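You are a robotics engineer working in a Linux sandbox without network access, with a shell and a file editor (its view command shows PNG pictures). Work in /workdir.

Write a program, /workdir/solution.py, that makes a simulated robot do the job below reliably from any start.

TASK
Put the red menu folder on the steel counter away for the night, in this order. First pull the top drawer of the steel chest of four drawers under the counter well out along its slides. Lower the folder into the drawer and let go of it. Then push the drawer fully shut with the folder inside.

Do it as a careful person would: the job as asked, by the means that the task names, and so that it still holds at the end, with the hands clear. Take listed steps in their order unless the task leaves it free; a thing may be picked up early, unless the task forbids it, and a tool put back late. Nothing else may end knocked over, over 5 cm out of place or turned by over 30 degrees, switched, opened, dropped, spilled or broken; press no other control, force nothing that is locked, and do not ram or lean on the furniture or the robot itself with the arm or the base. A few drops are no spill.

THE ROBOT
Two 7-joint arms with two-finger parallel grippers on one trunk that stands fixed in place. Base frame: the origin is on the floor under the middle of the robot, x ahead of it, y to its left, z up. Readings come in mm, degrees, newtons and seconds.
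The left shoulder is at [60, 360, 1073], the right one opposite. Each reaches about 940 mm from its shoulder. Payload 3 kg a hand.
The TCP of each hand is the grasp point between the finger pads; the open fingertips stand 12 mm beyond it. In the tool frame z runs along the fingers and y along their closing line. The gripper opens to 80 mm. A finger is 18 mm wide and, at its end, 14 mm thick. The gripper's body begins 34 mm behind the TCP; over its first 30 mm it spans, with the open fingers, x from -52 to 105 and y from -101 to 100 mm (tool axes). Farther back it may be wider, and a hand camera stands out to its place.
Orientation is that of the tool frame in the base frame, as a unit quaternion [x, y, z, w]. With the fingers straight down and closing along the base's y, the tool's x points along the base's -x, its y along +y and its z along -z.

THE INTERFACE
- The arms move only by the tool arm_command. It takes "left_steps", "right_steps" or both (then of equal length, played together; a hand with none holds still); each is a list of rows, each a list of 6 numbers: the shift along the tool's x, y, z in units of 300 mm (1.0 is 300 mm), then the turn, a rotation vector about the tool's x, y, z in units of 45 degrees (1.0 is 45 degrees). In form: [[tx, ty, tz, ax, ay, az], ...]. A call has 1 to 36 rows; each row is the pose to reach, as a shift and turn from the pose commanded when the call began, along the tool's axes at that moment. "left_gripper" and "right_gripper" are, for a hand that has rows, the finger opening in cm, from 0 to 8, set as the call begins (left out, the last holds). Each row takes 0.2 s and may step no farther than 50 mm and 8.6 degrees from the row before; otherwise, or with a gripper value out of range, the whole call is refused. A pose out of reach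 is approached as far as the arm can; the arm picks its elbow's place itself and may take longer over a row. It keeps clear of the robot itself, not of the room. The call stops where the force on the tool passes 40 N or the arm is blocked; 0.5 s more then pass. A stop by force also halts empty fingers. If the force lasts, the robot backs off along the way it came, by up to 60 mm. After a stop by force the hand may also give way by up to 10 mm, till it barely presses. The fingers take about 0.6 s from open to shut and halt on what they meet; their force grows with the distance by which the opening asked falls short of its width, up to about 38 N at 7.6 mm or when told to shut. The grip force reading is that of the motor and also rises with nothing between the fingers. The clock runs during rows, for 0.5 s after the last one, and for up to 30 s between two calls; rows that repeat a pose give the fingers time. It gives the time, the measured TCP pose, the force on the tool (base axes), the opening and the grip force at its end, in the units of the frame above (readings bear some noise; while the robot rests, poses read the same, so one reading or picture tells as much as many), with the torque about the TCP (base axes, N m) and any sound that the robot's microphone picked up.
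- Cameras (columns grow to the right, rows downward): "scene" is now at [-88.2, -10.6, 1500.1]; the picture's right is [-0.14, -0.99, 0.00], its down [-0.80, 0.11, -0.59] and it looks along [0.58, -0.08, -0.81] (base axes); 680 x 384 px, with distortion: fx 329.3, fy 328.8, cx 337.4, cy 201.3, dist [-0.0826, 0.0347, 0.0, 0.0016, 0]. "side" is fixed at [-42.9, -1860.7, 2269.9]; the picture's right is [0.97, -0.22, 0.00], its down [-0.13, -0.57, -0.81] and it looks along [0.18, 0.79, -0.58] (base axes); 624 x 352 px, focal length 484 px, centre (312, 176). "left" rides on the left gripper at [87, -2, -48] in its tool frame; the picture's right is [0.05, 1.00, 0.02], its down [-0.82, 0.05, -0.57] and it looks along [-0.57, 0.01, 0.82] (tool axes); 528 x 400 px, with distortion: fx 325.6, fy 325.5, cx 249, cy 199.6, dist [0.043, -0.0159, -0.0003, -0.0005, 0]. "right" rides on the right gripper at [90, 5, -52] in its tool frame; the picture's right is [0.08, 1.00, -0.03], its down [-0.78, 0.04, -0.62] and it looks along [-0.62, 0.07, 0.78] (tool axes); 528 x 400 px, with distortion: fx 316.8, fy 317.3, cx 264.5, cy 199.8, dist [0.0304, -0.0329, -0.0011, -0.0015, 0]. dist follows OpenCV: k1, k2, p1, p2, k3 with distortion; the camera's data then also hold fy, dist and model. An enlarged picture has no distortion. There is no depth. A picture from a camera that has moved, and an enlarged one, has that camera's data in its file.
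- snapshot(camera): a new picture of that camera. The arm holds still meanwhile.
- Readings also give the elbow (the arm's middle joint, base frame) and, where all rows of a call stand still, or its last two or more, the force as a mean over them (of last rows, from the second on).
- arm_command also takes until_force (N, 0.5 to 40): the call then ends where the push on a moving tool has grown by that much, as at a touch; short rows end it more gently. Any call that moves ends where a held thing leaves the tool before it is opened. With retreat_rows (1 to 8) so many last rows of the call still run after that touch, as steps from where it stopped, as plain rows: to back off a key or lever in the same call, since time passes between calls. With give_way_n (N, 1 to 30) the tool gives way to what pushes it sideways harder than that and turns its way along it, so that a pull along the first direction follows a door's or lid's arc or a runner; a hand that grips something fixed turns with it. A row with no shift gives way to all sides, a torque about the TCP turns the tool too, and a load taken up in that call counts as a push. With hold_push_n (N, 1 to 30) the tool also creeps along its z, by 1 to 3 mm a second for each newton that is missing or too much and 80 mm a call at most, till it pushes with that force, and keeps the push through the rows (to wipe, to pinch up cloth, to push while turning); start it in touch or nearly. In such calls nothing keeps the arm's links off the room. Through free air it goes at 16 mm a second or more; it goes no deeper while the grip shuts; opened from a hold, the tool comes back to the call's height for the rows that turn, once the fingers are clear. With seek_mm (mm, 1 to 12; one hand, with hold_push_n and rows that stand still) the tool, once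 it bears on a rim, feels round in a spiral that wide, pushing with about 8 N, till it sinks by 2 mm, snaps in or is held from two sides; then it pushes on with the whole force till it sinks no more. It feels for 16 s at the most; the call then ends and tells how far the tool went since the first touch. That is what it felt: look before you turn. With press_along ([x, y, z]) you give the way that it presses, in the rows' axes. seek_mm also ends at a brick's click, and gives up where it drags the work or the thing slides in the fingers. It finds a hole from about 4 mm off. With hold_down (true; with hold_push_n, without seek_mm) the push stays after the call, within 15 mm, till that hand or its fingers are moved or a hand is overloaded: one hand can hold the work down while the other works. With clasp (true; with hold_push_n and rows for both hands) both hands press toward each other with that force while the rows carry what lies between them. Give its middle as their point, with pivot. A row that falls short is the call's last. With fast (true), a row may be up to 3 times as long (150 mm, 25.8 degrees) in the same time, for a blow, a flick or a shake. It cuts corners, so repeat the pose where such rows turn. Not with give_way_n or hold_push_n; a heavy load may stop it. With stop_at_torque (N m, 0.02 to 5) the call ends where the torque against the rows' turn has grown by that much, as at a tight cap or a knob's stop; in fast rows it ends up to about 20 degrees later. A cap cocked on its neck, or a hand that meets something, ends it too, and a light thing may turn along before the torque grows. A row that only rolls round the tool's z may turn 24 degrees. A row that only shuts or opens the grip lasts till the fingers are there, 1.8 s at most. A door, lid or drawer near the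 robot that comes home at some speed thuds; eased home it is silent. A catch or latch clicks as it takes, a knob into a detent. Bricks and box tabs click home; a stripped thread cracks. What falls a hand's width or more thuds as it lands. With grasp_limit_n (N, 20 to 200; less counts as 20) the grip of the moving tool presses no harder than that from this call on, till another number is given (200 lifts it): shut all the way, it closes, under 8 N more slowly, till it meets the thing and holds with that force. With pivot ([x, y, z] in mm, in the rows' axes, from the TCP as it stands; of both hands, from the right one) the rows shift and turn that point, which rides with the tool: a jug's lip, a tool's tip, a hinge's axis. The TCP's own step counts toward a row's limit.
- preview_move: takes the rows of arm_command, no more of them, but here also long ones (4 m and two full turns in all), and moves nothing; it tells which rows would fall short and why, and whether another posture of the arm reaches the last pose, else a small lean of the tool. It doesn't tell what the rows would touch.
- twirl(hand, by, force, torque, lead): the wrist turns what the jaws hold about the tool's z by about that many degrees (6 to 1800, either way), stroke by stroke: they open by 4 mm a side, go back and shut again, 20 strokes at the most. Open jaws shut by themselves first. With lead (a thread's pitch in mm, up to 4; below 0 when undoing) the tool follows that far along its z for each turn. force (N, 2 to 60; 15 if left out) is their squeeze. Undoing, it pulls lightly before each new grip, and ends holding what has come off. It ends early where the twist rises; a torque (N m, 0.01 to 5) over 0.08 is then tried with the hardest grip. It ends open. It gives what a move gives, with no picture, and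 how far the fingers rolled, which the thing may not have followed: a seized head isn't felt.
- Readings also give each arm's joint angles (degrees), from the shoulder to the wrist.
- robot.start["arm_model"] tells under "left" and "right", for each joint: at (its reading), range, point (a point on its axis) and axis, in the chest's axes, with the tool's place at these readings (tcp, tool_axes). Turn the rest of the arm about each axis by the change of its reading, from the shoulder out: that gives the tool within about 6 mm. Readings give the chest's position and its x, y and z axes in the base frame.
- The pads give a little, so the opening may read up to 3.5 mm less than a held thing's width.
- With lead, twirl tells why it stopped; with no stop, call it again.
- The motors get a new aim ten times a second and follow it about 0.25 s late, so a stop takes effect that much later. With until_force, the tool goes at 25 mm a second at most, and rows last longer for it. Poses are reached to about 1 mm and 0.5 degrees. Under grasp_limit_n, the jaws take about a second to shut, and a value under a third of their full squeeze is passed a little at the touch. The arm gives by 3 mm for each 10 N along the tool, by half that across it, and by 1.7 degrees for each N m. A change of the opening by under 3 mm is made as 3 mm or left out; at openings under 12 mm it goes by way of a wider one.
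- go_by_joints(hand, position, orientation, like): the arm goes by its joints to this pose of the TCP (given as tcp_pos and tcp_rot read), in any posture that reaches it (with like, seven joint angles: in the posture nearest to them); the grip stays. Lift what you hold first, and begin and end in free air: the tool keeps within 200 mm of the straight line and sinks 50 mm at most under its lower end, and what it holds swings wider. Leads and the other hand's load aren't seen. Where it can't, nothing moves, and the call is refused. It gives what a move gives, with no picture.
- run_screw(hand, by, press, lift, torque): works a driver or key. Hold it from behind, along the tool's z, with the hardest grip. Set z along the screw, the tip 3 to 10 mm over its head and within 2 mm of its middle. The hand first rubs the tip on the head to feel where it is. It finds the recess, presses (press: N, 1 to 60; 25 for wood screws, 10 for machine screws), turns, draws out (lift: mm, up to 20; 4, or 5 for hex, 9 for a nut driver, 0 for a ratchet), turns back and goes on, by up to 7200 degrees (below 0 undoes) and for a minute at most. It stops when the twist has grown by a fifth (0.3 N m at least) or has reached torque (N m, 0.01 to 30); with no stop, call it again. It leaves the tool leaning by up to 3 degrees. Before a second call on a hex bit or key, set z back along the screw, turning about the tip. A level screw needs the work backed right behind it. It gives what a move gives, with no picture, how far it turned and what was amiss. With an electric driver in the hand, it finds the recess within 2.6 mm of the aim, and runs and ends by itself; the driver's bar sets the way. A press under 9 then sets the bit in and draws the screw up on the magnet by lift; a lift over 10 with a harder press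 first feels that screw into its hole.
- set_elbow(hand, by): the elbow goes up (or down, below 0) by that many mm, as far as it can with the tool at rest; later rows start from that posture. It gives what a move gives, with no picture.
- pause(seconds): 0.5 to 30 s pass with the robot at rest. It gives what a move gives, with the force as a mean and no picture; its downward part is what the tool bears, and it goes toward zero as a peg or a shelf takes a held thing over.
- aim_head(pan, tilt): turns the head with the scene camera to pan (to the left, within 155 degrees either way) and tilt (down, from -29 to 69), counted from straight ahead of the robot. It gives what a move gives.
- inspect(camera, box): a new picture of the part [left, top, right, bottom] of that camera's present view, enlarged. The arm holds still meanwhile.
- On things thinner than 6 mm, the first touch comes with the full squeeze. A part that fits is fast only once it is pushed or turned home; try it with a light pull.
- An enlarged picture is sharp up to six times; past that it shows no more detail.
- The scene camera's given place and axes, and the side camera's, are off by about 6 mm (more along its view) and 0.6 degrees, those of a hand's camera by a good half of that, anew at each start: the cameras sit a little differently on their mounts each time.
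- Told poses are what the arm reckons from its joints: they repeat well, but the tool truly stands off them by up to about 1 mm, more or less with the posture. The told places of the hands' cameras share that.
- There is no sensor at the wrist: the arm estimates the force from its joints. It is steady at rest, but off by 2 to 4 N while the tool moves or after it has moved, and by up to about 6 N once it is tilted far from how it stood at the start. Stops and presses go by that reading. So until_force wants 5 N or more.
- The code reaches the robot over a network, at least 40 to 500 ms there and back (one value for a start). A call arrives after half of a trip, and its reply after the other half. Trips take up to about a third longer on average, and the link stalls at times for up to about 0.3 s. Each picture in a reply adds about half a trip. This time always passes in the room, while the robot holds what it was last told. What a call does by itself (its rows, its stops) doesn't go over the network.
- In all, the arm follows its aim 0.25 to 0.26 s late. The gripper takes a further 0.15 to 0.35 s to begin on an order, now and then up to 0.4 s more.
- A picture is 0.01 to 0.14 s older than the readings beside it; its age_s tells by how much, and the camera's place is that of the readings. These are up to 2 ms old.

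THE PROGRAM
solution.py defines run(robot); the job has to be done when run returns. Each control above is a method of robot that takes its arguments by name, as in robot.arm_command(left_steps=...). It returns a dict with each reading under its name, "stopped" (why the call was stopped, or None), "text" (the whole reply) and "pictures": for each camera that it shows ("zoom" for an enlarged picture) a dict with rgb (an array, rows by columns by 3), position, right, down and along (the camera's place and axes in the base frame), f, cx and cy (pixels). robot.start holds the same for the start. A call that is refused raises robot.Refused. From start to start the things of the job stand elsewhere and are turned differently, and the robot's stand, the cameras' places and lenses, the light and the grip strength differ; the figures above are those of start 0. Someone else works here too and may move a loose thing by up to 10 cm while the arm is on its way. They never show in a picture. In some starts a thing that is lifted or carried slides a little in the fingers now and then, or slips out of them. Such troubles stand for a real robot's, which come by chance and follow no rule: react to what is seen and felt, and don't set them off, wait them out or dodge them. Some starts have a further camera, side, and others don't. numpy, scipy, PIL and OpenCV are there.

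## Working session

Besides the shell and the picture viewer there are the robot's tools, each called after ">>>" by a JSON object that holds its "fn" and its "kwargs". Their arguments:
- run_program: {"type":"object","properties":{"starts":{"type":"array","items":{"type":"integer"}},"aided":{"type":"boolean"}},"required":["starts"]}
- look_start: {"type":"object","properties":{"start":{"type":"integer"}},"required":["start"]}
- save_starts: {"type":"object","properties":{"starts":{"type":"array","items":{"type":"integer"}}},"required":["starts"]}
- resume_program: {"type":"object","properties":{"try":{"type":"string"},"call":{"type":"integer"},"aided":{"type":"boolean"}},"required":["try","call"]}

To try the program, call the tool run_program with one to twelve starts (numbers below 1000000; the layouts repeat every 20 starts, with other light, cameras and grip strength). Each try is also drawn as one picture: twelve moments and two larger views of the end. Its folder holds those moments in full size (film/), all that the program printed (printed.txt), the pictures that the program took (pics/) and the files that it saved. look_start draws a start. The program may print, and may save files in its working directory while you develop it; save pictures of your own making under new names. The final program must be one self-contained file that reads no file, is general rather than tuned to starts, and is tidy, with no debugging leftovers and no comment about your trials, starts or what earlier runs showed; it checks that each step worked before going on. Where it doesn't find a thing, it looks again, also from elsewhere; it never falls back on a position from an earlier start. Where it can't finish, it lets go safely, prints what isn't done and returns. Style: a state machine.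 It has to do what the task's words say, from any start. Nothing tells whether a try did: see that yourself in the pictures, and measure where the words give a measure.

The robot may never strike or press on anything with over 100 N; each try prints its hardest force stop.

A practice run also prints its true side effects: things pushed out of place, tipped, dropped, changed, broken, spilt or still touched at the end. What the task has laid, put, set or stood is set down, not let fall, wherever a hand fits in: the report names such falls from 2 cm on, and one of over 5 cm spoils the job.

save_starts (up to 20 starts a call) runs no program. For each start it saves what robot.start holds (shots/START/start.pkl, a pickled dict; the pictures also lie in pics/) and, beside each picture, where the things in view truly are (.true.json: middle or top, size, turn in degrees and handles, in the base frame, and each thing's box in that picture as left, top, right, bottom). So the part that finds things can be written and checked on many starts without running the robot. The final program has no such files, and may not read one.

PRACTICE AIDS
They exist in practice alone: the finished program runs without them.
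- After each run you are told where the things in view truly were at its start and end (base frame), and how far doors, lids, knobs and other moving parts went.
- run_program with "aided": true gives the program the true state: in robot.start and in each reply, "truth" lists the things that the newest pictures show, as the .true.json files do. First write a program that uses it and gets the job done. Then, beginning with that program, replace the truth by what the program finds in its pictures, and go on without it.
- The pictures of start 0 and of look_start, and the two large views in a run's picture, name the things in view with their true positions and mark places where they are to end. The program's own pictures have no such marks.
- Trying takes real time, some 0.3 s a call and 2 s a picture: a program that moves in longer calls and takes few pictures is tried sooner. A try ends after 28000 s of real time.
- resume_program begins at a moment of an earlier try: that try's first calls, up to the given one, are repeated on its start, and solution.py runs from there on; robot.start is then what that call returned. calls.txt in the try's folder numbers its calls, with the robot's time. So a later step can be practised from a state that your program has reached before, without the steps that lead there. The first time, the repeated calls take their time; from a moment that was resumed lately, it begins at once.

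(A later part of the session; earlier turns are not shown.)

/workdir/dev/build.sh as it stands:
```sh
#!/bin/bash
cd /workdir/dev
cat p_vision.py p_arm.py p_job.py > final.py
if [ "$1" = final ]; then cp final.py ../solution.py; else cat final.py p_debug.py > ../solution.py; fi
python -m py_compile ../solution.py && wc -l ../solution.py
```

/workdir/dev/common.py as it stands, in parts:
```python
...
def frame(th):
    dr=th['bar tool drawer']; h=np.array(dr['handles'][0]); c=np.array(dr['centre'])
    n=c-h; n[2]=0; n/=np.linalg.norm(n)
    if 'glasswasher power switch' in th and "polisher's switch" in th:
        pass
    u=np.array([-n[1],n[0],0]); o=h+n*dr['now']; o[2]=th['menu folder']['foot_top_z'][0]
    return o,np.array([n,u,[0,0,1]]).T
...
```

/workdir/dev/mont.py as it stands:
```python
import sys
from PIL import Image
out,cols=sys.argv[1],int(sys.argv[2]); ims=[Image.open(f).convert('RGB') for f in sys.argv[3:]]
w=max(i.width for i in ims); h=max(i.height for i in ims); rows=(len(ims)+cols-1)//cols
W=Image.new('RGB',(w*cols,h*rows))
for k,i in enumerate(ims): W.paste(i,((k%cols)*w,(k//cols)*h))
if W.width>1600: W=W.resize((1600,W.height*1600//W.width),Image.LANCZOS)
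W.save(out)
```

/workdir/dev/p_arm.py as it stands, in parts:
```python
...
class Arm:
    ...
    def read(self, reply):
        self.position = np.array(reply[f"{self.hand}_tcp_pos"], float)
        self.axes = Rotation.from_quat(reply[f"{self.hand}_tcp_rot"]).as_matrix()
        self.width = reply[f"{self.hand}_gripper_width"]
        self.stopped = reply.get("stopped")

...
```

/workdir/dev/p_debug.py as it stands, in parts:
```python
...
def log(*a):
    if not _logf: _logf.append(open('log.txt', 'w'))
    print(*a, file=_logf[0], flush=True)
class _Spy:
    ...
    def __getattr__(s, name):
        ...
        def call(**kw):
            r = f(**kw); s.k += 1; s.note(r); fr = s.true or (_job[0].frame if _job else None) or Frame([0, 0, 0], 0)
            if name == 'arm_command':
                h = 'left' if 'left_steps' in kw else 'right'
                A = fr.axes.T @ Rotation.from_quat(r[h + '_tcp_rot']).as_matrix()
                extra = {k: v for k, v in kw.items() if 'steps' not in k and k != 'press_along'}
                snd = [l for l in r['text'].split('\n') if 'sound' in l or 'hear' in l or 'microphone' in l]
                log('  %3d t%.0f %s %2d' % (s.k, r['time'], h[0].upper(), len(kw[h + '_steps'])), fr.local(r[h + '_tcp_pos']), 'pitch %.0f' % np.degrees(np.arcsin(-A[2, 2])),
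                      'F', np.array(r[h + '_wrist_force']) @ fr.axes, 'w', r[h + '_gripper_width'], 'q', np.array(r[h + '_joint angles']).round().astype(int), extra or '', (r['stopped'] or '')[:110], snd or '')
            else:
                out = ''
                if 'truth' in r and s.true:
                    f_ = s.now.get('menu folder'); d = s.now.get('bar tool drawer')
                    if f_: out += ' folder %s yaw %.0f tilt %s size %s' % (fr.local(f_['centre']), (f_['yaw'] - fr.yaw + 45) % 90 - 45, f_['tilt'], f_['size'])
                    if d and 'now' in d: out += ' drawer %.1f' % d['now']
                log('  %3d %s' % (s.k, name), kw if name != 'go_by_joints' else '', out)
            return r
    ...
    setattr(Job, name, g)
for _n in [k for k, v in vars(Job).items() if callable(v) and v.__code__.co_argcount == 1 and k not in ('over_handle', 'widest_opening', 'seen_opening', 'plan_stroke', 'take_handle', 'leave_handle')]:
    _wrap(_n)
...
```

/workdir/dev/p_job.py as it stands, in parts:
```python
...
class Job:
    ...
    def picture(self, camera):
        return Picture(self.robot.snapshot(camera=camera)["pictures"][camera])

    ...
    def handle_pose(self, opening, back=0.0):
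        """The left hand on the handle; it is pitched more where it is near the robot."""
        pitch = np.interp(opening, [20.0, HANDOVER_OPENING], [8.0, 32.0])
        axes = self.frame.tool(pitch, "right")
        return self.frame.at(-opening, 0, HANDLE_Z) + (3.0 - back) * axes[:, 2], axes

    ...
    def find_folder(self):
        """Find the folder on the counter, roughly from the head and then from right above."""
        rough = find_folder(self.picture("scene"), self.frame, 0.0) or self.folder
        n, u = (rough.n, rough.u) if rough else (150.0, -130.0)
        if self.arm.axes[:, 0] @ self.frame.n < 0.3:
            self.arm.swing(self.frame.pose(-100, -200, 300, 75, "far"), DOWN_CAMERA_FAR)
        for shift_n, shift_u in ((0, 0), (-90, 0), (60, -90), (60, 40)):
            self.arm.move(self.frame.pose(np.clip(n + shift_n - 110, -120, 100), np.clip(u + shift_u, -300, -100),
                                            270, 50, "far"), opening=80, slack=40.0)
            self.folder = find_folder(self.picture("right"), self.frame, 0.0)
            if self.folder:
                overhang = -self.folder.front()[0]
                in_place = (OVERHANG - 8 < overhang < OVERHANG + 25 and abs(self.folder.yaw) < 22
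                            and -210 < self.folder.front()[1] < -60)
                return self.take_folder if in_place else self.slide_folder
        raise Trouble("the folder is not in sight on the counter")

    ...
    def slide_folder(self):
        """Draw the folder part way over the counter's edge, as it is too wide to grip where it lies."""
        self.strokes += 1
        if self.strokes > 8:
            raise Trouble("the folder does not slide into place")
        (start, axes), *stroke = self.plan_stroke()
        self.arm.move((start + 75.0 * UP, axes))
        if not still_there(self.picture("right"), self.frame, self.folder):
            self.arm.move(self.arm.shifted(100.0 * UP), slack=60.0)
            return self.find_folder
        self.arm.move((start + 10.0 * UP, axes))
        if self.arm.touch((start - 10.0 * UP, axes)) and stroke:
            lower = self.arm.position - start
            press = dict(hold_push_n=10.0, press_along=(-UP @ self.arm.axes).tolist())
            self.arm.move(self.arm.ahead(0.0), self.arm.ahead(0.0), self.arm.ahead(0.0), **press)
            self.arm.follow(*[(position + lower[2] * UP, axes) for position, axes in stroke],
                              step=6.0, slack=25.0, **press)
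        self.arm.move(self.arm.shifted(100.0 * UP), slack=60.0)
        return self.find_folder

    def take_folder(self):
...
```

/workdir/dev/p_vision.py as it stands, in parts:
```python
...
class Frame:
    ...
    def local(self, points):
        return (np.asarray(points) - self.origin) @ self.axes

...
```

```bash
cd /workdir; tail -n 12 runs/012_start0/log.txt; tail -n 12 runs/012_start5/log.txt; cat runs/012_start9/log.txt
```

```text
STATE measure_chest
    5 t13 R 18 [-177.9   12.2  130.3] pitch 90 F [ 0.4  1.3 -0.4] w 79.9 q [ 20  12  28 117  -7  53  48] {'right_gripper': 8.0}  
    6 snapshot {'camera': 'right'}  folder [124.7 -98.4  11.4] yaw 0 tilt 0 size [299.0, 200.0, 20.0] drawer 26.9
    7 go_by_joints   folder [124.7 -98.4  11.4] yaw 0 tilt 0 size [299.0, 200.0, 20.0] drawer 26.9
    8 t18 R  6 [-167.9  -39.5  -70.1] pitch 30 F [-1.7  1.4 -0.9] w 79.9 q [  30   36   25  128 -108   65   64]   
    9 snapshot {'camera': 'right'}  folder [124.7 -98.4  11.4] yaw 0 tilt 0 size [299.0, 200.0, 20.0] drawer 26.9
  => frame err [ 0.4  3.6 -6.2] yaw err 0.15 opening 21.757131294690513
STATE open_drawer
   10 t20 R  7 [ -48.5    4.1 -134.5] pitch 8 F [-1.3  2.4 -2.5] w 45.9 q [  38   58   12  105 -138   75   71] {'right_gripper': 4.6}  
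   11 t22 R  4 [ -17.5    2.9 -139.1] pitch 9 F [-2.8  0.8 -2.4] w 45.9 q [  37   60   11  100 -139   72   70] {'until_force': 15.0}  
   12 t24 R  3 [ -17.8    2.8 -138.6] pitch 9 F [-0.9  2.7 -0.9] w 0.0 q [  37   60   11  100 -139   72   69] {'give_way_n': 3.0, 'right_gripper': 0.0}  
  => frame err [ 0.4  3.6 -6.2] yaw err 0.15 opening 21.757131294690513
STATE measure_chest
    5 t11 R 13 [-170.4  -12.6  133.2] pitch 90 F [ 0.3  0.1 -0.5] w 80.0 q [ 10   1  18 131  -1  49  33] {'right_gripper': 8.0}  
    6 snapshot {'camera': 'right'}  folder [142.5 -95.4  10.4] yaw 0 tilt 0 size [281.0, 194.0, 21.0] drawer 54.3
    7 go_by_joints   folder [142.5 -95.4  10.4] yaw 0 tilt 0 size [281.0, 194.0, 21.0] drawer 54.3
    8 t16 R  6 [-191.6  -43.5  -65.7] pitch 30 F [-0.9  2.4 -2. ] w 80.0 q [  46   26   -7  141 -114   51   77]   
    9 snapshot {'camera': 'right'}  folder [142.5 -95.4  10.4] yaw 0 tilt 0 size [281.0, 194.0, 21.0] drawer 54.3
  => frame err [ 2.4  4.1 -4.4] yaw err -0.23 opening 50.11822253085416
STATE open_drawer
   10 t18 R  7 [ -74.6    5.4 -131.6] pitch 12 F [-0.5  2.3 -2.5] w 46.0 q [  46   51  -10  118 -135   65   87] {'right_gripper': 4.6}  
   11 t20 R  4 [ -43.9    3.1 -137.6] pitch 12 F [-0.7  3.1 -1.8] w 46.0 q [  44   54  -12  113 -136   62   87] {'until_force': 15.0}  
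   12 t22 R  3 [ -44.     3.2 -137.5] pitch 12 F [ 0.8  2.6 -3.1] w 0.0 q [  44   54  -12  113 -136   62   87] {'give_way_n': 3.0, 'right_gripper': 0.0}  
  => frame err [ 2.4  4.1 -4.4] yaw err -0.23 opening 50.11822253085416
STATE clear_view
    1 t4 L 15 [-538.8  168.7  362.3] pitch 90 F [ 0.7 -0.3 -0.5] w 79.9 q [  1 -45 -16 135 -11  89 -10]   
    2 t6 R  9 [ 105.6 -462.   362.1] pitch 90 F [-0.9 -0.8 -0.6] w 79.9 q [  0 -39  -7 132  -4  86  -5]   
STATE look_around
    3 aim_head {'pan': 0, 'tilt': 50}  folder [ 212.1 -134.7   11.4] yaw 15 tilt 0 size [279.0, 206.0, 22.0] drawer 61.3
    4 snapshot {'camera': 'scene'}  folder [ 212.1 -134.7   11.4] yaw 15 tilt 0 size [279.0, 206.0, 22.0] drawer 61.3
  => frame err [17.6 30.6  2.4] yaw err 0.06 opening None
STATE measure_chest
    5 t15 R 20 [-152.1   30.6  130.6] pitch 90 F [ 0.8 -0.4  0.7] w 79.9 q [ 17  32  33  92 -19  62  98] {'right_gripper': 8.0}  
    6 snapshot {'camera': 'right'}  folder [ 212.1 -134.7   11.4] yaw 15 tilt 0 size [279.0, 206.0, 22.0] drawer 61.3
    7 go_by_joints   folder [ 212.1 -134.7   11.4] yaw 15 tilt 0 size [279.0, 206.0, 22.0] drawer 61.3
    8 t21 R  6 [-205.1  -48.3  -67.4] pitch 30 F [-1.6 -1.4  0.7] w 79.9 q [ 47  56  22  85 -63  95  61]   
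    9 snapshot {'camera': 'right'}  folder [ 212.1 -134.7   11.4] yaw 15 tilt 0 size [279.0, 206.0, 22.0] drawer 61.3
  => frame err [ 2.7 -3.2  2.1] yaw err 0.23 opening 66.92158589452224
STATE open_drawer
   10 t24 R  6 [ -90.6   -3.4 -123.9] pitch 14 F [-2.4 -1.  -0.4] w 45.9 q [ 48  66  10  81 -83  88  57] {'right_gripper': 4.6}  
   11 t26 R  4 [ -62.5   -3.1 -131.6] pitch 14 F [-2.1 -0.6 -0.1] w 45.9 q [ 46  66   9  81 -85  86  58] {'until_force': 15.0}  
   12 t28 R  3 [ -62.3   -3.2 -131.6] pitch 14 F [-2.1 -0.4  0.7] w 11.8 q [ 46  66   9  81 -85  86  58] {'give_way_n': 3.0, 'right_gripper': 0.0}  
   13 t30 R  5 [ -76.1   -3.5 -131.5] pitch 16 F [-2.1  1.9  1.4] w 11.8 q [ 46  66  10  81 -84  86  57]   
   14 t33 R 10 [-195.6   -3.4 -130.1] pitch 32 F [-1.5  2.   5.7] w 11.8 q [ 47  63  19  82 -74  82  56]   
   15 t36 R  3 [-196.1   -3.4 -130.1] pitch 32 F [-1.3 -0.4  0.5] w 45.9 q [ 48  63  19  82 -74  82  56] {'right_gripper': 4.6}  
   16 t38 R  7 [-265.3   -5.6  -30.6] pitch 45 F [-1.   0.2 -0.6] w 45.9 q [ 44  49  27  89 -64  80  51]   
   17 t41 R 11 [-151.5   -4.3  -25.7] pitch 90 F [-0.5 -0.8  0.5] w 63.6 q [  6  46  42 103 -40  47  21] {'right_gripper': 6.4}  
   18 t44 R  6 [-151.3   -2.9  -65.3] pitch 90 F [-0.  -1.1  0.5] w 63.6 q [  9  50  39 101 -42  45  22] {'until_force': 12.0}  
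   19 t46 R  3 [-151.1   -2.8  -65.6] pitch 90 F [ 0.4 -1.1  0.8] w 22.9 q [  9  50  39 101 -42  45  22] {'right_gripper': 0.0}  
   20 t49 R 11 [-314.    -2.9  -65.5] pitch 90 F [-0.1  4.8  0.6] w 22.9 q [ 23  52  40  98 -44  47  37]   
   21 t52 R  3 [-314.2   -2.8  -65.5] pitch 90 F [-0.5 -1.3  0.4] w 64.4 q [ 23  52  40  98 -44  47  37] {'right_gripper': 6.4}  
   22 t54 R  8 [-180.1   -5.4  130.5] pitch 90 F [-1.5 -1.9  0.2] w 64.4 q [  2  32  52 101 -28  61  16]   
STATE park
   23 go_by_joints   folder [ 212.1 -134.7   11.4] yaw 15 tilt 0 size [279.0, 206.0, 22.0] drawer 359.9
   24 snapshot {'camera': 'scene'}  folder [ 212.1 -134.7   11.4] yaw 15 tilt 0 size [279.0, 206.0, 22.0] drawer 359.9
  => frame err [ 2.7 -3.2  1.7] yaw err 0.23 opening 362.6791826248868
STATE find_folder
   25 snapshot {'camera': 'scene'}  folder [ 212.1 -134.7   11.4] yaw 15 tilt 0 size [279.0, 206.0, 22.0] drawer 359.9
   26 go_by_joints   folder [ 212.1 -134.7   11.4] yaw 15 tilt 0 size [279.0, 206.0, 22.0] drawer 359.9
   27 t66 R  7 [ 101.9 -108.5  272.2] pitch 50 F [-0.3 -0.4 -0.6] w 79.9 q [-42  10  74 112 -55  65 -82] {'right_gripper': 8.0}  
   28 snapshot {'camera': 'right'}  folder [ 212.1 -134.7   11.4] yaw 15 tilt 0 size [279.0, 206.0, 22.0] drawer 359.9
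  => folder [ 217.7 -133.3] yaw 15.2 size 275.7 202.0
STATE slide_folder
   29 t69 R  7 [ 185.3 -153.8  111. ] pitch 84 F [-1.6 -0.7  0.4] w 79.9 q [ -48   36   67  111  -45   58 -105]   
   30 snapshot {'camera': 'right'}  folder [ 212.1 -134.7   11.4] yaw 15 tilt 0 size [279.0, 206.0, 22.0] drawer 359.9
   31 t72 R  2 [ 183.9 -153.9   46.6] pitch 84 F [-0.8 -1.6 -0.6] w 79.9 q [ -43   40   60  112  -51   52 -102]   
   32 t74 R  9 [ 184.6 -155.    35.6] pitch 84 F [-0.6 -1.5  0.7] w 79.9 q [ -42   41   58  112  -52   52 -101] {'until_force': 6.0} stopped in row 7 (right hand): the force on the tool changed by as much as was asked; the commanded pose now l 
   33 t76 R  3 [ 184.3 -154.2   35.8] pitch 84 F [-2.3 -4.7 10.9] w 79.9 q [ -42   41   58  112  -52   52 -101] {'hold_push_n': 10.0}  
   34 t82 R 28 [  46.2 -150.    35.6] pitch 84 F [ 3.8  0.1 11.1] w 79.9 q [-37  31  61 125 -48  47 -74] {'hold_push_n': 10.0}  
   35 t84 R  3 [  45.3 -150.7  130.9] pitch 84 F [ 0.3 -1.5 -0.6] w 79.9 q [-50  22  78 124 -34  55 -83]   
STATE find_folder
   36 snapshot {'camera': 'scene'}  folder [  79.  -137.1   11.4] yaw 3 tilt 0 size [279.0, 206.0, 22.0] drawer 359.9
   37 t87 R  7 [ 104.  -133.4  270.9] pitch 50 F [-1.2 -0.5 -1. ] w 79.9 q [-70   6  99 117 -51  61 -83] {'right_gripper': 8.0}  
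   38 snapshot {'camera': 'right'}  folder [  79.  -137.1   11.4] yaw 3 tilt 0 size [279.0, 206.0, 22.0] drawer 359.9
  => folder [  77.9 -137.1] yaw 3.1 size 286.0 199.9
STATE take_folder
   39 t91 R  6 [ -96.2 -149.9  272.1] pitch 70 F [-1.9 -1.5 -1.2] w 79.9 q [-69  21 120 121 -39  77 -72]   
   40 go_by_joints   folder [  79.  -137.1   11.4] yaw 3 tilt 0 size [279.0, 206.0, 22.0] drawer 359.9
   41 t97 R  6 [ -95.1 -148.2   11.8] pitch -0 F [-3.4 -1.3  1.2] w 59.9 q [ 37  40  25 122 -90 107  70] {'right_gripper': 6.0}  
   42 t100 R  8 [ -37.1 -144.    12.4] pitch -0 F [-3.9 -1.   0.3] w 59.9 q [ 33  38  22 123 -94 103  69] {'until_force': 8.0}  
   43 t102 R  3 [ -36.2 -144.4   12.1] pitch 0 F [-2.8 -0.5  0.5] w 21.8 q [ 33  38  22 123 -94 102  69] {'right_gripper': 0.0}  
STATE lower_folder
```

```bash
cd /workdir; ls runs/012_start9/pics/*.png | tr '\n' ' '; python dev/mont.py /tmp/m1.png 3 $(ls runs/012_start0/pics/*_right.png | tail -n 2) $(ls runs/012_start9/pics/*_right.png | tail -n 5) $(ls runs/012_start9/pics/*_scene.png | sed -n '3p;5p')
```

```text
runs/012_start9/pics/000_left.png runs/012_start9/pics/000_right.png runs/012_start9/pics/000_scene.png runs/012_start9/pics/000_side.png runs/012_start9/pics/005_scene.png runs/012_start9/pics/008_right.png runs/012_start9/pics/012_right.png runs/012_start9/pics/032_scene.png runs/012_start9/pics/033_scene.png runs/012_start9/pics/037_right.png runs/012_start9/pics/039_right.png runs/012_start9/pics/047_scene.png runs/012_start9/pics/049_right.png 
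```

View /tmp/m1.png

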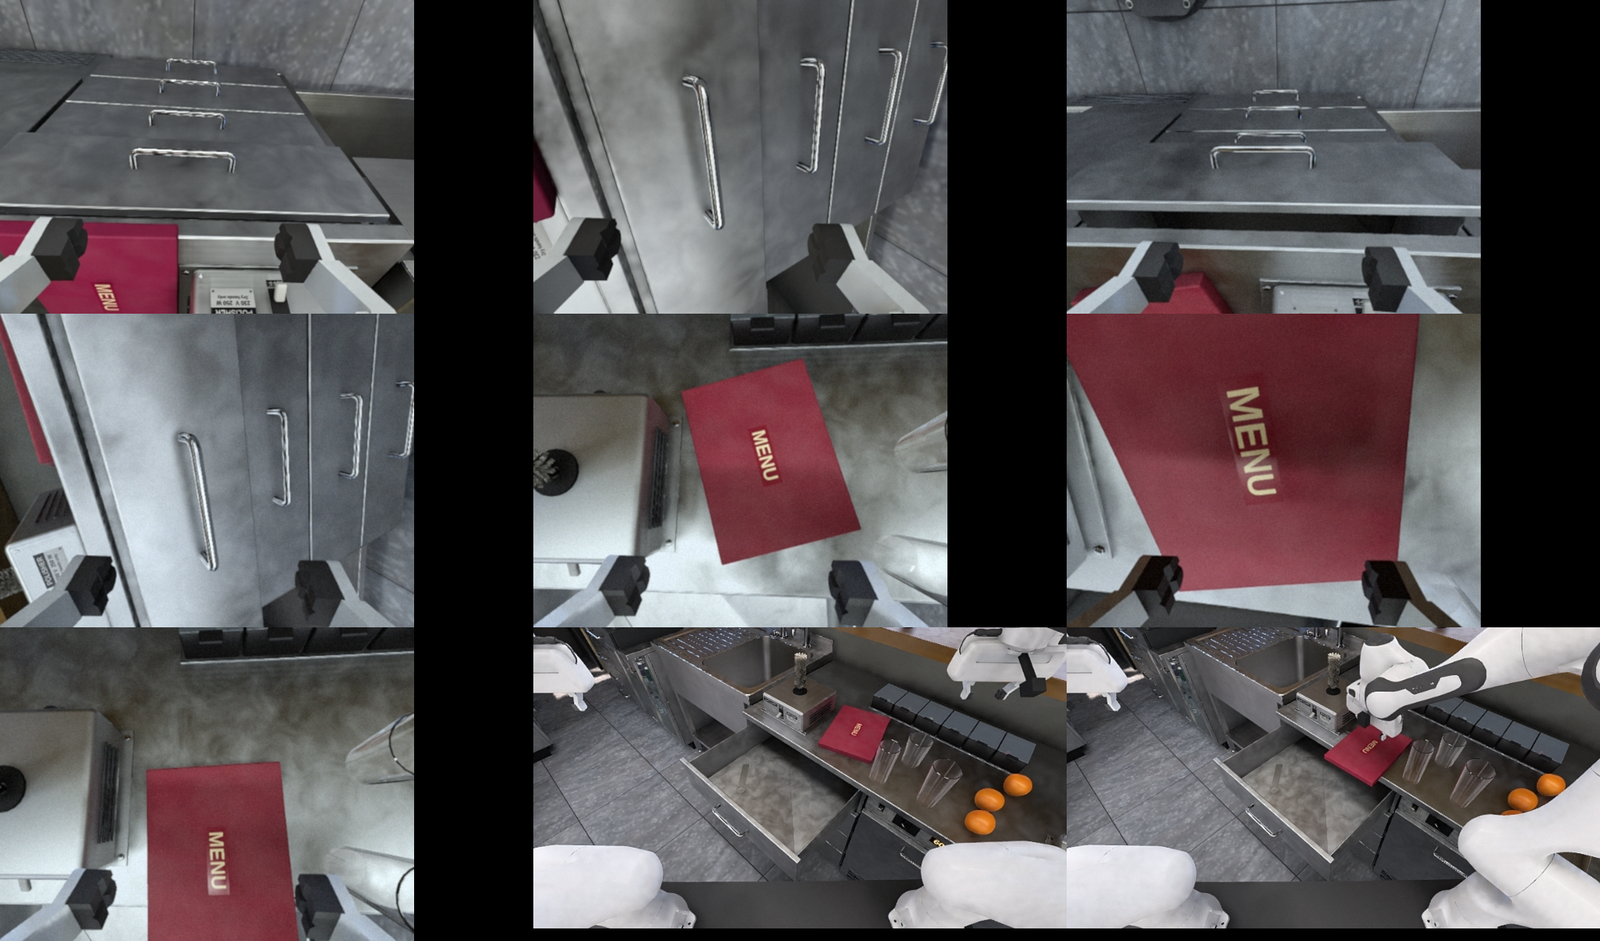

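```bash
cd /workdir/dev
python - <<'E'
s=open('p_job.py').read()
s=s.replace("(3.0 - back) * axes[:, 2], axes","-(3.0 + back) * axes[:, 2], axes").replace("+ -(3.0","- (3.0")
s=s.replace('''                              step=6.0, slack=25.0, **press)
''','''                              step=6.0, slack=25.0, **press)
            n, u, _ = self.frame.local(self.arm.position) - self.frame.local(start)
            self.folder = replace(self.folder, n=self.folder.n + n, u=self.folder.u + u)
''')
s=s.replace('''rough = find_folder(self.picture("scene"), self.frame, 0.0) or self.folder''','''rough = self.folder or find_folder(self.picture("scene"), self.frame, 0.0)''')
s=s.replace("n + shift_n - 110","n + shift_n - 125")
open('p_job.py','w').write(s)
s=open('p_debug.py').read()
s=s.replace("'leave_handle')","'leave_handle', 'carry', 'park')")
s=s.replace("                log('  %3d %s'","                    o_ = s.now.get('bottle opener')\n                    if o_ and 'centre' in o_: out += ' opener %s %.0f' % (fr.local(o_['centre'])[:2].round(), (o_['yaw'] - fr.yaw + 90) % 180 - 90)\n                log('  %3d %s'")
open('p_debug.py','w').write(s)
E
./build.sh
```

```text
802 ../solution.py
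```

>>> {"fn": "run_program", "kwargs": {"starts": [0,9,5,3], "aided": true}}

```text
start 0: the program ran to its end; ended at 105 s after 48 calls; force stops 1, the hardest at 40 N; side effects: menu folder tipped; menu folder is still touched; picture: runs/013_start0/film.png
truly, at the start (base frame, mm): bar tool drawer middle [827.0, 85.0, 704.0], slid to 26.9 (shut 0.0, open 484.0); menu folder middle [761.0, -19.0, 871.0], turned 5.0 degrees; highball glass middle [736.0, -253.0, 933.0], turned -79.0 degrees; polisher's switch middle [667.0, 203.0, 903.0], turned to -0.0 degrees (shut 0.0, open 50.0); tumbler middle [820.0, -296.0, 913.0], turned 130.0 degrees; beer glass middle [762.0, -413.0, 935.0], turned 77.0 degrees; polishing brush middle [792.0, 213.0, 1034.0], turned to 0.0 degrees (shut 0.0, open 360.0); glasswasher power switch middle [698.0, -304.0, 767.0], turned to 50.0 degrees (shut 0.0, open 50.0); glasswasher programme dial middle [711.0, -404.0, 760.0], turned to -0.0 degrees (shut 0.0, open 90.0); orange middle [805.0, -548.0, 895.0], turned 104.0 degrees
truly, at the end (base frame, mm): bar tool drawer middle [539.0, 62.0, 704.0], slid to 315.5 (shut 0.0, open 484.0); menu folder middle [553.0, 32.0, 795.0], turned 5.0 degrees; bar tool drawer top [652.0, 71.0, 658.0], turned -85.0 degrees; polisher's switch middle [667.0, 203.0, 903.0], turned to -0.0 degrees (shut 0.0, open 50.0); bottle opener middle [541.0, 275.0, 659.0], turned -85.0 degrees; highball glass middle [736.0, -253.0, 933.0], turned -79.0 degrees; polishing brush middle [792.0, 213.0, 1034.0], turned to 0.0 degrees (shut 0.0, open 360.0)
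truly, parts that move: bar tool drawer slides from 0 (shut) to 484 (open) mm: 26.9 at the start, 26.8 to 400.3 on the way, 315.5 at the end; polisher's switch turns from 0 (shut) to 50 (open) degrees: -0 at the start, -0 to -0 on the way, -0 at the end; polishing brush turns from 0 (shut) to 360 (open) degrees: 0 at the start, 0 to 0 on the way, 0 at the end; glasswasher power switch turns from 0 (shut) to 50 (open) degrees: 50 at the start, 50 to 50 on the way, 50 at the end; glasswasher programme dial turns from 0 (shut) to 90 (open) degrees: -0 at the start, -0 to -0 on the way, -0 at the end; coaster drawer slides from 0 (shut) to 484 (open) mm: 0 at the start, 0 to 0 on the way, 0 at the end; lid of the olive well turns from 0 (shut) to 95 (open) degrees: -0 at the start, -0 to -0 on the way, -0 at the end; lid of the cherry well turns from 0 (shut) to 95 (open) degrees: -0 at the start, -0 to -0 on the way, -0 at the end
Setback in regrip_folder: the right hand was stopped: stopped in row 4 (right hand): the held thing left the tool; the commanded pose is now the measured one

start 9: the program ran to its end; ended at 105 s after 44 calls; force stops 0; side effects: none; picture: runs/013_start9/film.png
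truly, at the start (base frame, mm): bar tool drawer middle [758.0, -123.0, 702.0], slid to 61.3 (shut 0.0, open 484.0); menu folder middle [701.0, -254.0, 869.0], turned 152.0 degrees; highball glass middle [469.0, -293.0, 931.0], turned -130.0 degrees; beer glass middle [374.0, -427.0, 933.0], turned 65.0 degrees; tumbler middle [547.0, -430.0, 911.0], turned 95.0 degrees; polisher's switch middle [763.0, 51.0, 901.0], turned to -0.0 degrees (shut 0.0, open 50.0); glasswasher power switch middle [408.0, -313.0, 765.0], turned to 50.0 degrees (shut 0.0, open 50.0); polishing brush middle [854.0, -35.0, 1032.0], turned to 0.0 degrees (shut 0.0, open 360.0); glasswasher programme dial middle [344.0, -390.0, 758.0], turned to -0.0 degrees (shut 0.0, open 90.0); orange middle [271.0, -538.0, 893.0], turned 93.0 degrees
truly, at the end (base frame, mm): bar tool drawer middle [540.0, 81.0, 702.0], slid to 360.0 (shut 0.0, open 484.0); menu folder middle [537.0, 98.0, 668.0], turned 145.0 degrees; bar tool drawer top [623.0, 3.0, 655.0], turned -133.0 degrees; polisher's switch middle [763.0, 51.0, 901.0], turned to -0.0 degrees (shut 0.0, open 50.0); highball glass middle [469.0, -293.0, 931.0], turned -130.0 degrees; polishing brush middle [854.0, -35.0, 1032.0], turned to 0.0 degrees (shut 0.0, open 360.0); bottle opener middle [644.0, 214.0, 657.0], turned -92.0 degrees; glasswasher power switch middle [408.0, -313.0, 765.0], turned to 50.0 degrees (shut 0.0, open 50.0)
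truly, parts that move: bar tool drawer slides from 0 (shut) to 484 (open) mm: 61.3 at the start, 61.3 to 360.9 on the way, 360 at the end; polisher's switch turns from 0 (shut) to 50 (open) degrees: -0 at the start, -0 to -0 on the way, -0 at the end; glasswasher power switch turns from 0 (shut) to 50 (open) degrees: 50 at the start, 50 to 50 on the way, 50 at the end; polishing brush turns from 0 (shut) to 360 (open) degrees: 0 at the start, 0 to 0 on the way, 0 at the end; glasswasher programme dial turns from 0 (shut) to 90 (open) degrees: -0 at the start, -0 to -0 on the way, -0 at the end; coaster drawer slides from 0 (shut) to 484 (open) mm: 0 at the start, 0 to 0 on the way, 0 at the end; lid of the olive well turns from 0 (shut) to 95 (open) degrees: -0 at the start, -0 to -0 on the way, -0 at the end; lid of the cherry well turns from 0 (shut) to 95 (open) degrees: -0 at the start, -0 to -0 on the way, -0 at the end
Setback in lower_folder: the right hand was stopped: stopped in row 20 (right hand): the held thing left the tool; the commanded pose is now the measured one

start 5: the program ran to its end; ended at 96 s after 48 calls; force stops 0; side effects: menu folder tipped; menu folder is still touched; picture: runs/013_start5/film.png
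truly, at the start (base frame, mm): bar tool drawer middle [857.0, -130.0, 700.0], slid to 54.3 (shut 0.0, open 484.0); menu folder middle [821.0, -223.0, 866.0], turned -4.0 degrees; polisher's switch middle [745.0, 9.0, 899.0], turned to -0.0 degrees (shut 0.0, open 50.0); highball glass middle [752.0, -516.0, 928.0], turned -148.0 degrees
truly, at the end (base frame, mm): bar tool drawer middle [581.0, -109.0, 700.0], slid to 330.9 (shut 0.0, open 484.0); menu folder middle [599.0, -143.0, 785.0], turned -5.0 degrees; bar tool drawer top [694.0, -118.0, 653.0], turned -94.0 degrees; polisher's switch middle [745.0, 9.0, 899.0], turned to -0.0 degrees (shut 0.0, open 50.0); bottle opener middle [603.0, 47.0, 654.0], turned -128.0 degrees; polishing brush middle [870.0, -1.0, 1030.0], turned to 0.0 degrees (shut 0.0, open 360.0); glasswasher power switch middle [696.0, -497.0, 763.0], turned to 50.0 degrees (shut 0.0, open 50.0); highball glass middle [752.0, -516.0, 928.0], turned -148.0 degrees
truly, parts that move: bar tool drawer slides from 0 (shut) to 484 (open) mm: 54.3 at the start, 54.3 to 399.3 on the way, 330.9 at the end; polisher's switch turns from 0 (shut) to 50 (open) degrees: -0 at the start, -0 to -0 on the way, -0 at the end; polishing brush turns from 0 (shut) to 360 (open) degrees: 0 at the start, 0 to 0 on the way, 0 at the end; glasswasher power switch turns from 0 (shut) to 50 (open) degrees: 50 at the start, 50 to 50 on the way, 50 at the end; coaster drawer slides from 0 (shut) to 484 (open) mm: 0 at the start, 0 to 0 on the way, 0 at the end; lid of the olive well turns from 0 (shut) to 95 (open) degrees: -0 at the start, -0 to -0 on the way, -0 at the end; lid of the cherry well turns from 0 (shut) to 95 (open) degrees: -0 at the start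, -0 to -0 on the way, -0 at the end; glasswasher programme dial turns from 0 (shut) to 90 (open) degrees: -0 at the start, -0 to -0 on the way, -0 at the end
Setback in regrip_folder: the right hand was stopped: stopped in row 3 (right hand): the held thing left the tool; the commanded pose is now the measured one

start 3: the program ran to its end; ended at 96 s after 45 calls; force stops 0; side effects: none; picture: runs/013_start3/film.png
truly, at the start (base frame, mm): bar tool drawer middle [854.0, 28.0, 704.0], slid to 31.9 (shut 0.0, open 484.0); menu folder middle [921.0, -130.0, 870.0], turned 109.0 degrees; polisher's switch middle [695.0, 140.0, 903.0], turned to -0.0 degrees (shut 0.0, open 50.0); highball glass middle [768.0, -338.0, 932.0], turned -65.0 degrees; polishing brush middle [820.0, 155.0, 1034.0], turned to 0.0 degrees (shut 0.0, open 360.0); beer glass middle [843.0, -505.0, 935.0], turned 106.0 degrees; glasswasher power switch middle [743.0, -365.0, 767.0], turned to 50.0 degrees (shut 0.0, open 50.0)
truly, at the end (base frame, mm): bar tool drawer middle [486.0, -14.0, 704.0], slid to 402.5 (shut 0.0, open 484.0); menu folder middle [528.0, -51.0, 670.0], turned 95.0 degrees; bar tool drawer top [598.0, -1.0, 657.0], turned -84.0 degrees; polisher's switch middle [695.0, 140.0, 903.0], turned to -0.0 degrees (shut 0.0, open 50.0); bottle opener middle [481.0, 199.0, 659.0], turned -84.0 degrees; highball glass middle [768.0, -338.0, 932.0], turned -65.0 degrees; polishing brush middle [820.0, 155.0, 1034.0], turned to 0.0 degrees (shut 0.0, open 360.0)
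truly, parts that move: bar tool drawer slides from 0 (shut) to 484 (open) mm: 31.9 at the start, 30.1 to 402.5 on the way, 402.5 at the end; polisher's switch turns from 0 (shut) to 50 (open) degrees: -0 at the start, -0 to -0 on the way, -0 at the end; polishing brush turns from 0 (shut) to 360 (open) degrees: 0 at the start, 0 to 0 on the way, 0 at the end; glasswasher power switch turns from 0 (shut) to 50 (open) degrees: 50 at the start, 50 to 50 on the way, 50 at the end; coaster drawer slides from 0 (shut) to 484 (open) mm: 0 at the start, 0 to 0 on the way, 0 at the end; lid of the olive well turns from 0 (shut) to 95 (open) degrees: -0 at the start, -0 to -0 on the way, -0 at the end; lid of the cherry well turns from 0 (shut) to 95 (open) degrees: -0 at the start, -0 to -0 on the way, -0 at the end; lid of the onion well turns from 0 (shut) to 95 (open) degrees: -0 at the start, -0 to -0 on the way, -0 at the end
Setback in lower_folder: the right hand was stopped: stopped in row 21 (right hand): the held thing left the tool; the commanded pose is now the measured one
```

```bash
cd /workdir; for s in 0 9 5 3; do echo "== $s"; grep "=> " runs/013_start$s/log.txt | tail -n +2; sed -n '/STATE take_folder/,$p' runs/013_start$s/log.txt | cut -c1-220; done
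```

```text
== 0
  => frame err [-0.   3.9 -6.2] yaw err 0.19 opening 21.682640326712644
  => frame err [-0.   3.9 -0.3] yaw err 0.19 opening 400.7504009541038
  => folder [ 123.  -102.4] yaw -0.1 size 288.6 197.0
  => folder [  87.3 -102.4] yaw -0.1 size 289.0 197.2
  => folder [  87.3 -102.4] yaw -0.1 size 261.2 197.2
STATE take_folder
   38 t73 R  4 [-100.7 -102.3  269.8] pitch 70 F [ 0.8 -0.2 -0.2] w 79.9 q [  16   -7   20  122  -11   47 -143]   
   39 go_by_joints   folder [ 89.6 -98.6  11.4] yaw 0 tilt 0 size [299.0, 200.0, 20.0] drawer 400.3
   40 t81 R  7 [ -87.8 -102.1   10.1] pitch 0 F [-1.7  1.3 -2.5] w 60.1 q [  34   30   11  136 -141   82   77] {'right_gripper': 6.0}  
   41 t84 R  8 [ -29.3 -102.6   10. ] pitch -0 F [-2.2  2.5 -2.8] w 60.1 q [  32   34    8  127 -145   77   76] {'until_force': 8.0}  
   42 t86 R  3 [ -28.9 -102.6   10.9] pitch -0 F [-1.9  2.3  0.5] w 20.5 q [  32   34    8  127 -145   77   76] {'right_gripper': 0.0}  
STATE lower_folder
   43 t87 R  4 [ -29.3 -102.8   34.9] pitch 0 F [-1.   2.3 -6.4] w 20.5 q [  31   30    8  129 -145   75   74]   
   44 t93 R 23 [-138.1  -36.9   76.8] pitch 74 F [-0.4  1.  -2.2] w 20.5 q [ 36  11   6 129 -22  28 -35]   
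   45 t95 R 15 [-137.4  -36.4   60. ] pitch 75 F [-0.8  1.3 -1. ] w 20.5 q [ 36  14   6 129 -23  27 -34] {'until_force': 6.0} stopped in row 10 (right hand): the force on the tool changed by as much as was asked; the com
STATE regrip_folder
   46 t97 R  3 [-137.3  -36.4   60. ] pitch 75 F [-1.   1.7  1. ] w 27.4 q [ 36  14   6 129 -23  27 -34] {'right_gripper': 2.7}  
   47 t104 R 31 [-125.9  -36.4   20.3] pitch 74 F [0.2 0.4 1.4] w 27.7 q [ 37  20   3 127 -28  22 -30] {'until_force': 6.0} stopped in row 31 (right hand): the force on the tool changed by as much as was asked; the comma
   48 t105 R  4 [-133.1  -36.7   42.3] pitch 75 F [0.7 0.9 0.6] w 37.0 q [ 36  16   5 128 -24  26 -33]  stopped in row 4 (right hand): the held thing left the tool; the commanded pose is now the measured one 
  => folder [  87.3 -102.4] yaw -0.1 size 261.2 197.2
== 9
  => frame err [ 3.7 -2.9  1.3] yaw err 0.22 opening 65.8674143685599
  => frame err [ 3.7 -2.9  1. ] yaw err 0.22 opening 364.08924060879
  => folder [ 217.9 -133.8] yaw 15.3 size 276.6 202.7
  => folder [  85.2 -135.6] yaw 2.7 size 276.3 202.3
STATE take_folder
   38 t86 R  4 [ -97.3 -144.5  271.3] pitch 70 F [-0.8 -1.  -0.3] w 79.9 q [-67  20 118 120 -39  77 -72]   
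   39 go_by_joints   folder [  79.  -137.1   11.4] yaw 3 tilt 0 size [279.0, 206.0, 22.0] drawer 360.9
   40 t92 R  7 [ -82.3 -144.    11. ] pitch -1 F [-2.6 -1.6  1.3] w 59.9 q [ 37  40  24 121 -90 107  70] {'right_gripper': 6.0}  
   41 t96 R  8 [ -25.5 -141.8   11.1] pitch 0 F [-3.1 -0.9  0.7] w 59.9 q [ 33  38  21 123 -95 101  69] {'until_force': 8.0}  
   42 t98 R  3 [ -25.4 -141.6   11.6] pitch 0 F [-3.3 -1.2  2.7] w 21.8 q [ 33  38  21 123 -95 101  69] {'right_gripper': 0.0}  
STATE lower_folder
   43 t100 R  4 [ -25.  -141.5   36.5] pitch 1 F [-3.3 -1.2 -3.8] w 21.8 q [ 32  34  21 125 -94 100  66]   
   44 t104 R 23 [-153.6  -43.4  124.9] pitch 66 F [-1.4 -0.7 -0.2] w 0.0 q [ 17  20  36 110 -41  63  27]  stopped in row 20 (right hand): the held thing left the tool; the commanded pose is now the measured one ['heard: 
== 5
  => frame err [ 1.   4.1 -3.9] yaw err -0.23 opening 49.72686938396593
  => frame err [ 1.   4.1 -1.3] yaw err -0.23 opening 400.55594397199906
  => folder [139.9 -98.6] yaw 0.1 size 275.7 189.3
  => folder [ 82.4 -99. ] yaw -0.4 size 276.1 189.7
  => folder [ 82.4 -99. ] yaw -0.4 size 251.4 189.7
STATE take_folder
   38 t66 R  4 [-99.4 -96.4 268.7] pitch 70 F [-0.7  0.3 -0.9] w 80.0 q [  17  -12    1  130  -10   44 -151]   
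   39 go_by_joints   folder [ 85.3 -95.8  10.4] yaw -1 tilt 0 size [281.0, 194.0, 21.0] drawer 399.3
   40 t74 R  7 [-85.8 -96.6   8.7] pitch -0 F [ 0.1  2.5 -2.1] w 60.0 q [  26   27    0  143 -148   82   85] {'right_gripper': 6.0}  
   41 t77 R  8 [-27.3 -97.4   9.5] pitch 0 F [-1.1  1.8 -4.7] w 60.0 q [  24   31   -2  134 -151   76   84] {'until_force': 8.0}  
   42 t78 R  3 [-27.1 -97.7  10.6] pitch -0 F [ 0.6  2.8 -1.2] w 21.2 q [  24   31   -2  134 -151   76   84] {'right_gripper': 0.0}  
STATE lower_folder
   43 t80 R  4 [-27.3 -97.7  33.9] pitch 0 F [ 1.   2.8 -6.1] w 21.2 q [  24   27   -2  135 -151   74   82]   
   44 t85 R 23 [-133.9  -36.1   64.3] pitch 74 F [-1.5 -0.3 -3.6] w 21.2 q [ 32   7  -8 139 -17  21 -46]   
   45 t88 R 15 [-133.2  -35.3   44.5] pitch 75 F [-0.2  0.5 -2.4] w 21.2 q [ 32  10  -8 138 -18  19 -45] {'until_force': 6.0} stopped in row 11 (right hand): the force on the tool changed by as much as was asked; the com
STATE regrip_folder
   46 t89 R  3 [-133.2  -35.2   44.6] pitch 75 F [-0.4  0.8 -0.7] w 27.4 q [ 32  10  -8 138 -18  19 -45] {'right_gripper': 2.7}  
   47 t96 R 31 [-123.1  -35.     9.9] pitch 73 F [-0.8  0.5  2.4] w 27.6 q [ 33  16 -10 137 -22  13 -41] {'until_force': 6.0} stopped in row 29 (right hand): the force on the tool changed by as much as was asked; the com
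   48 t96 R  4 [-129.8  -36.    29.6] pitch 75 F [-0.1  0.2  0.4] w 24.4 q [ 32  13  -8 138 -20  17 -44]  stopped in row 3 (right hand): the held thing left the tool; the commanded pose is now the measured one 
  => folder [ 82.4 -99. ] yaw -0.4 size 251.4 189.7
== 3
  => frame err [-1.4 -1.4  3.7] yaw err 0.21 opening 29.86052126687145
  => frame err [-1.4 -1.4  0.2] yaw err 0.21 opening 400.3288525228976
  => folder [ 243.4 -159.4] yaw 12.9 size 204.2 287.3
  => folder [  42.9 -149.9] yaw -0.4 size 203.8 286.7
STATE take_folder
   39 t77 R  4 [-101.  -148.8  270.5] pitch 70 F [ 0.1 -0.7 -0.6] w 80.2 q [  41  -10  -18  127  -12   44 -156]   
   40 go_by_joints   folder [  41.8 -154.5   10.4] yaw -1 tilt 0 size [284.0, 203.0, 21.0] drawer 401.0
   41 t85 R  6 [ -89.  -149.1   10.8] pitch -0 F [-3.6 -2.1  0.3] w 60.0 q [  45   28  -15  142 -154   77   91] {'right_gripper': 6.0}  
   42 t88 R  8 [ -30.8 -151.1   10.6] pitch 0 F [-3.1 -1.7 -1.4] w 60.0 q [  42   32  -16  131 -157   71   91] {'until_force': 8.0}  
   43 t90 R  3 [ -30.4 -150.1   10.9] pitch 0 F [-2.8 -2.5 -1.9] w 21.3 q [  42   32  -16  131 -156   71   91] {'right_gripper': 0.0}  
STATE lower_folder
   44 t91 R  4 [ -30.5 -150.    35.7] pitch 0 F [-1.  -1.6 -5.9] w 21.3 q [  42   28  -16  133 -157   68   89]   
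   45 t96 R 21 [-116.3  -42.3   -5.1] pitch 75 F [-1.2 -0.5  0.7] w 0.0 q [ 32  22  -1 130 -22  16 -45]  stopped in row 21 (right hand): the held thing left the tool; the commanded pose is now the measured one 
```

View /workdir/runs/013_start5/film.png

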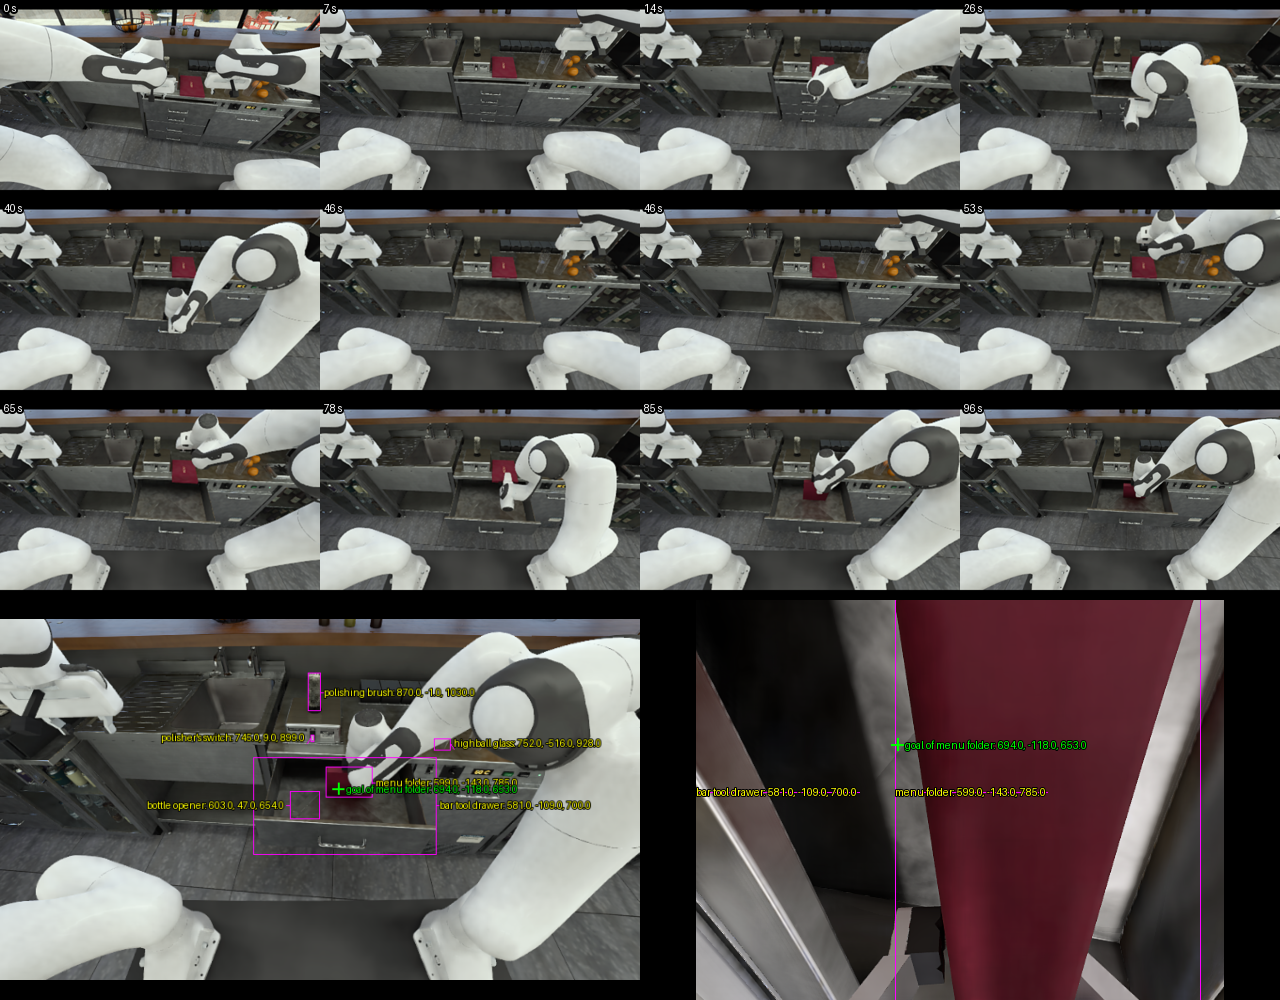

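```bash
cd /workdir; grep -h heard runs/013_start*/log.txt | sed 's/.*\[.heard/heard/'; tail -n 5 runs/013_start9/calls.txt | cut -c1-300
```

```text
heard: thud']
40 92.4 s arm_command
41 95.6 s arm_command
42 97.8 s arm_command
43 99.5 s arm_command
44 104.5 s arm_command
```

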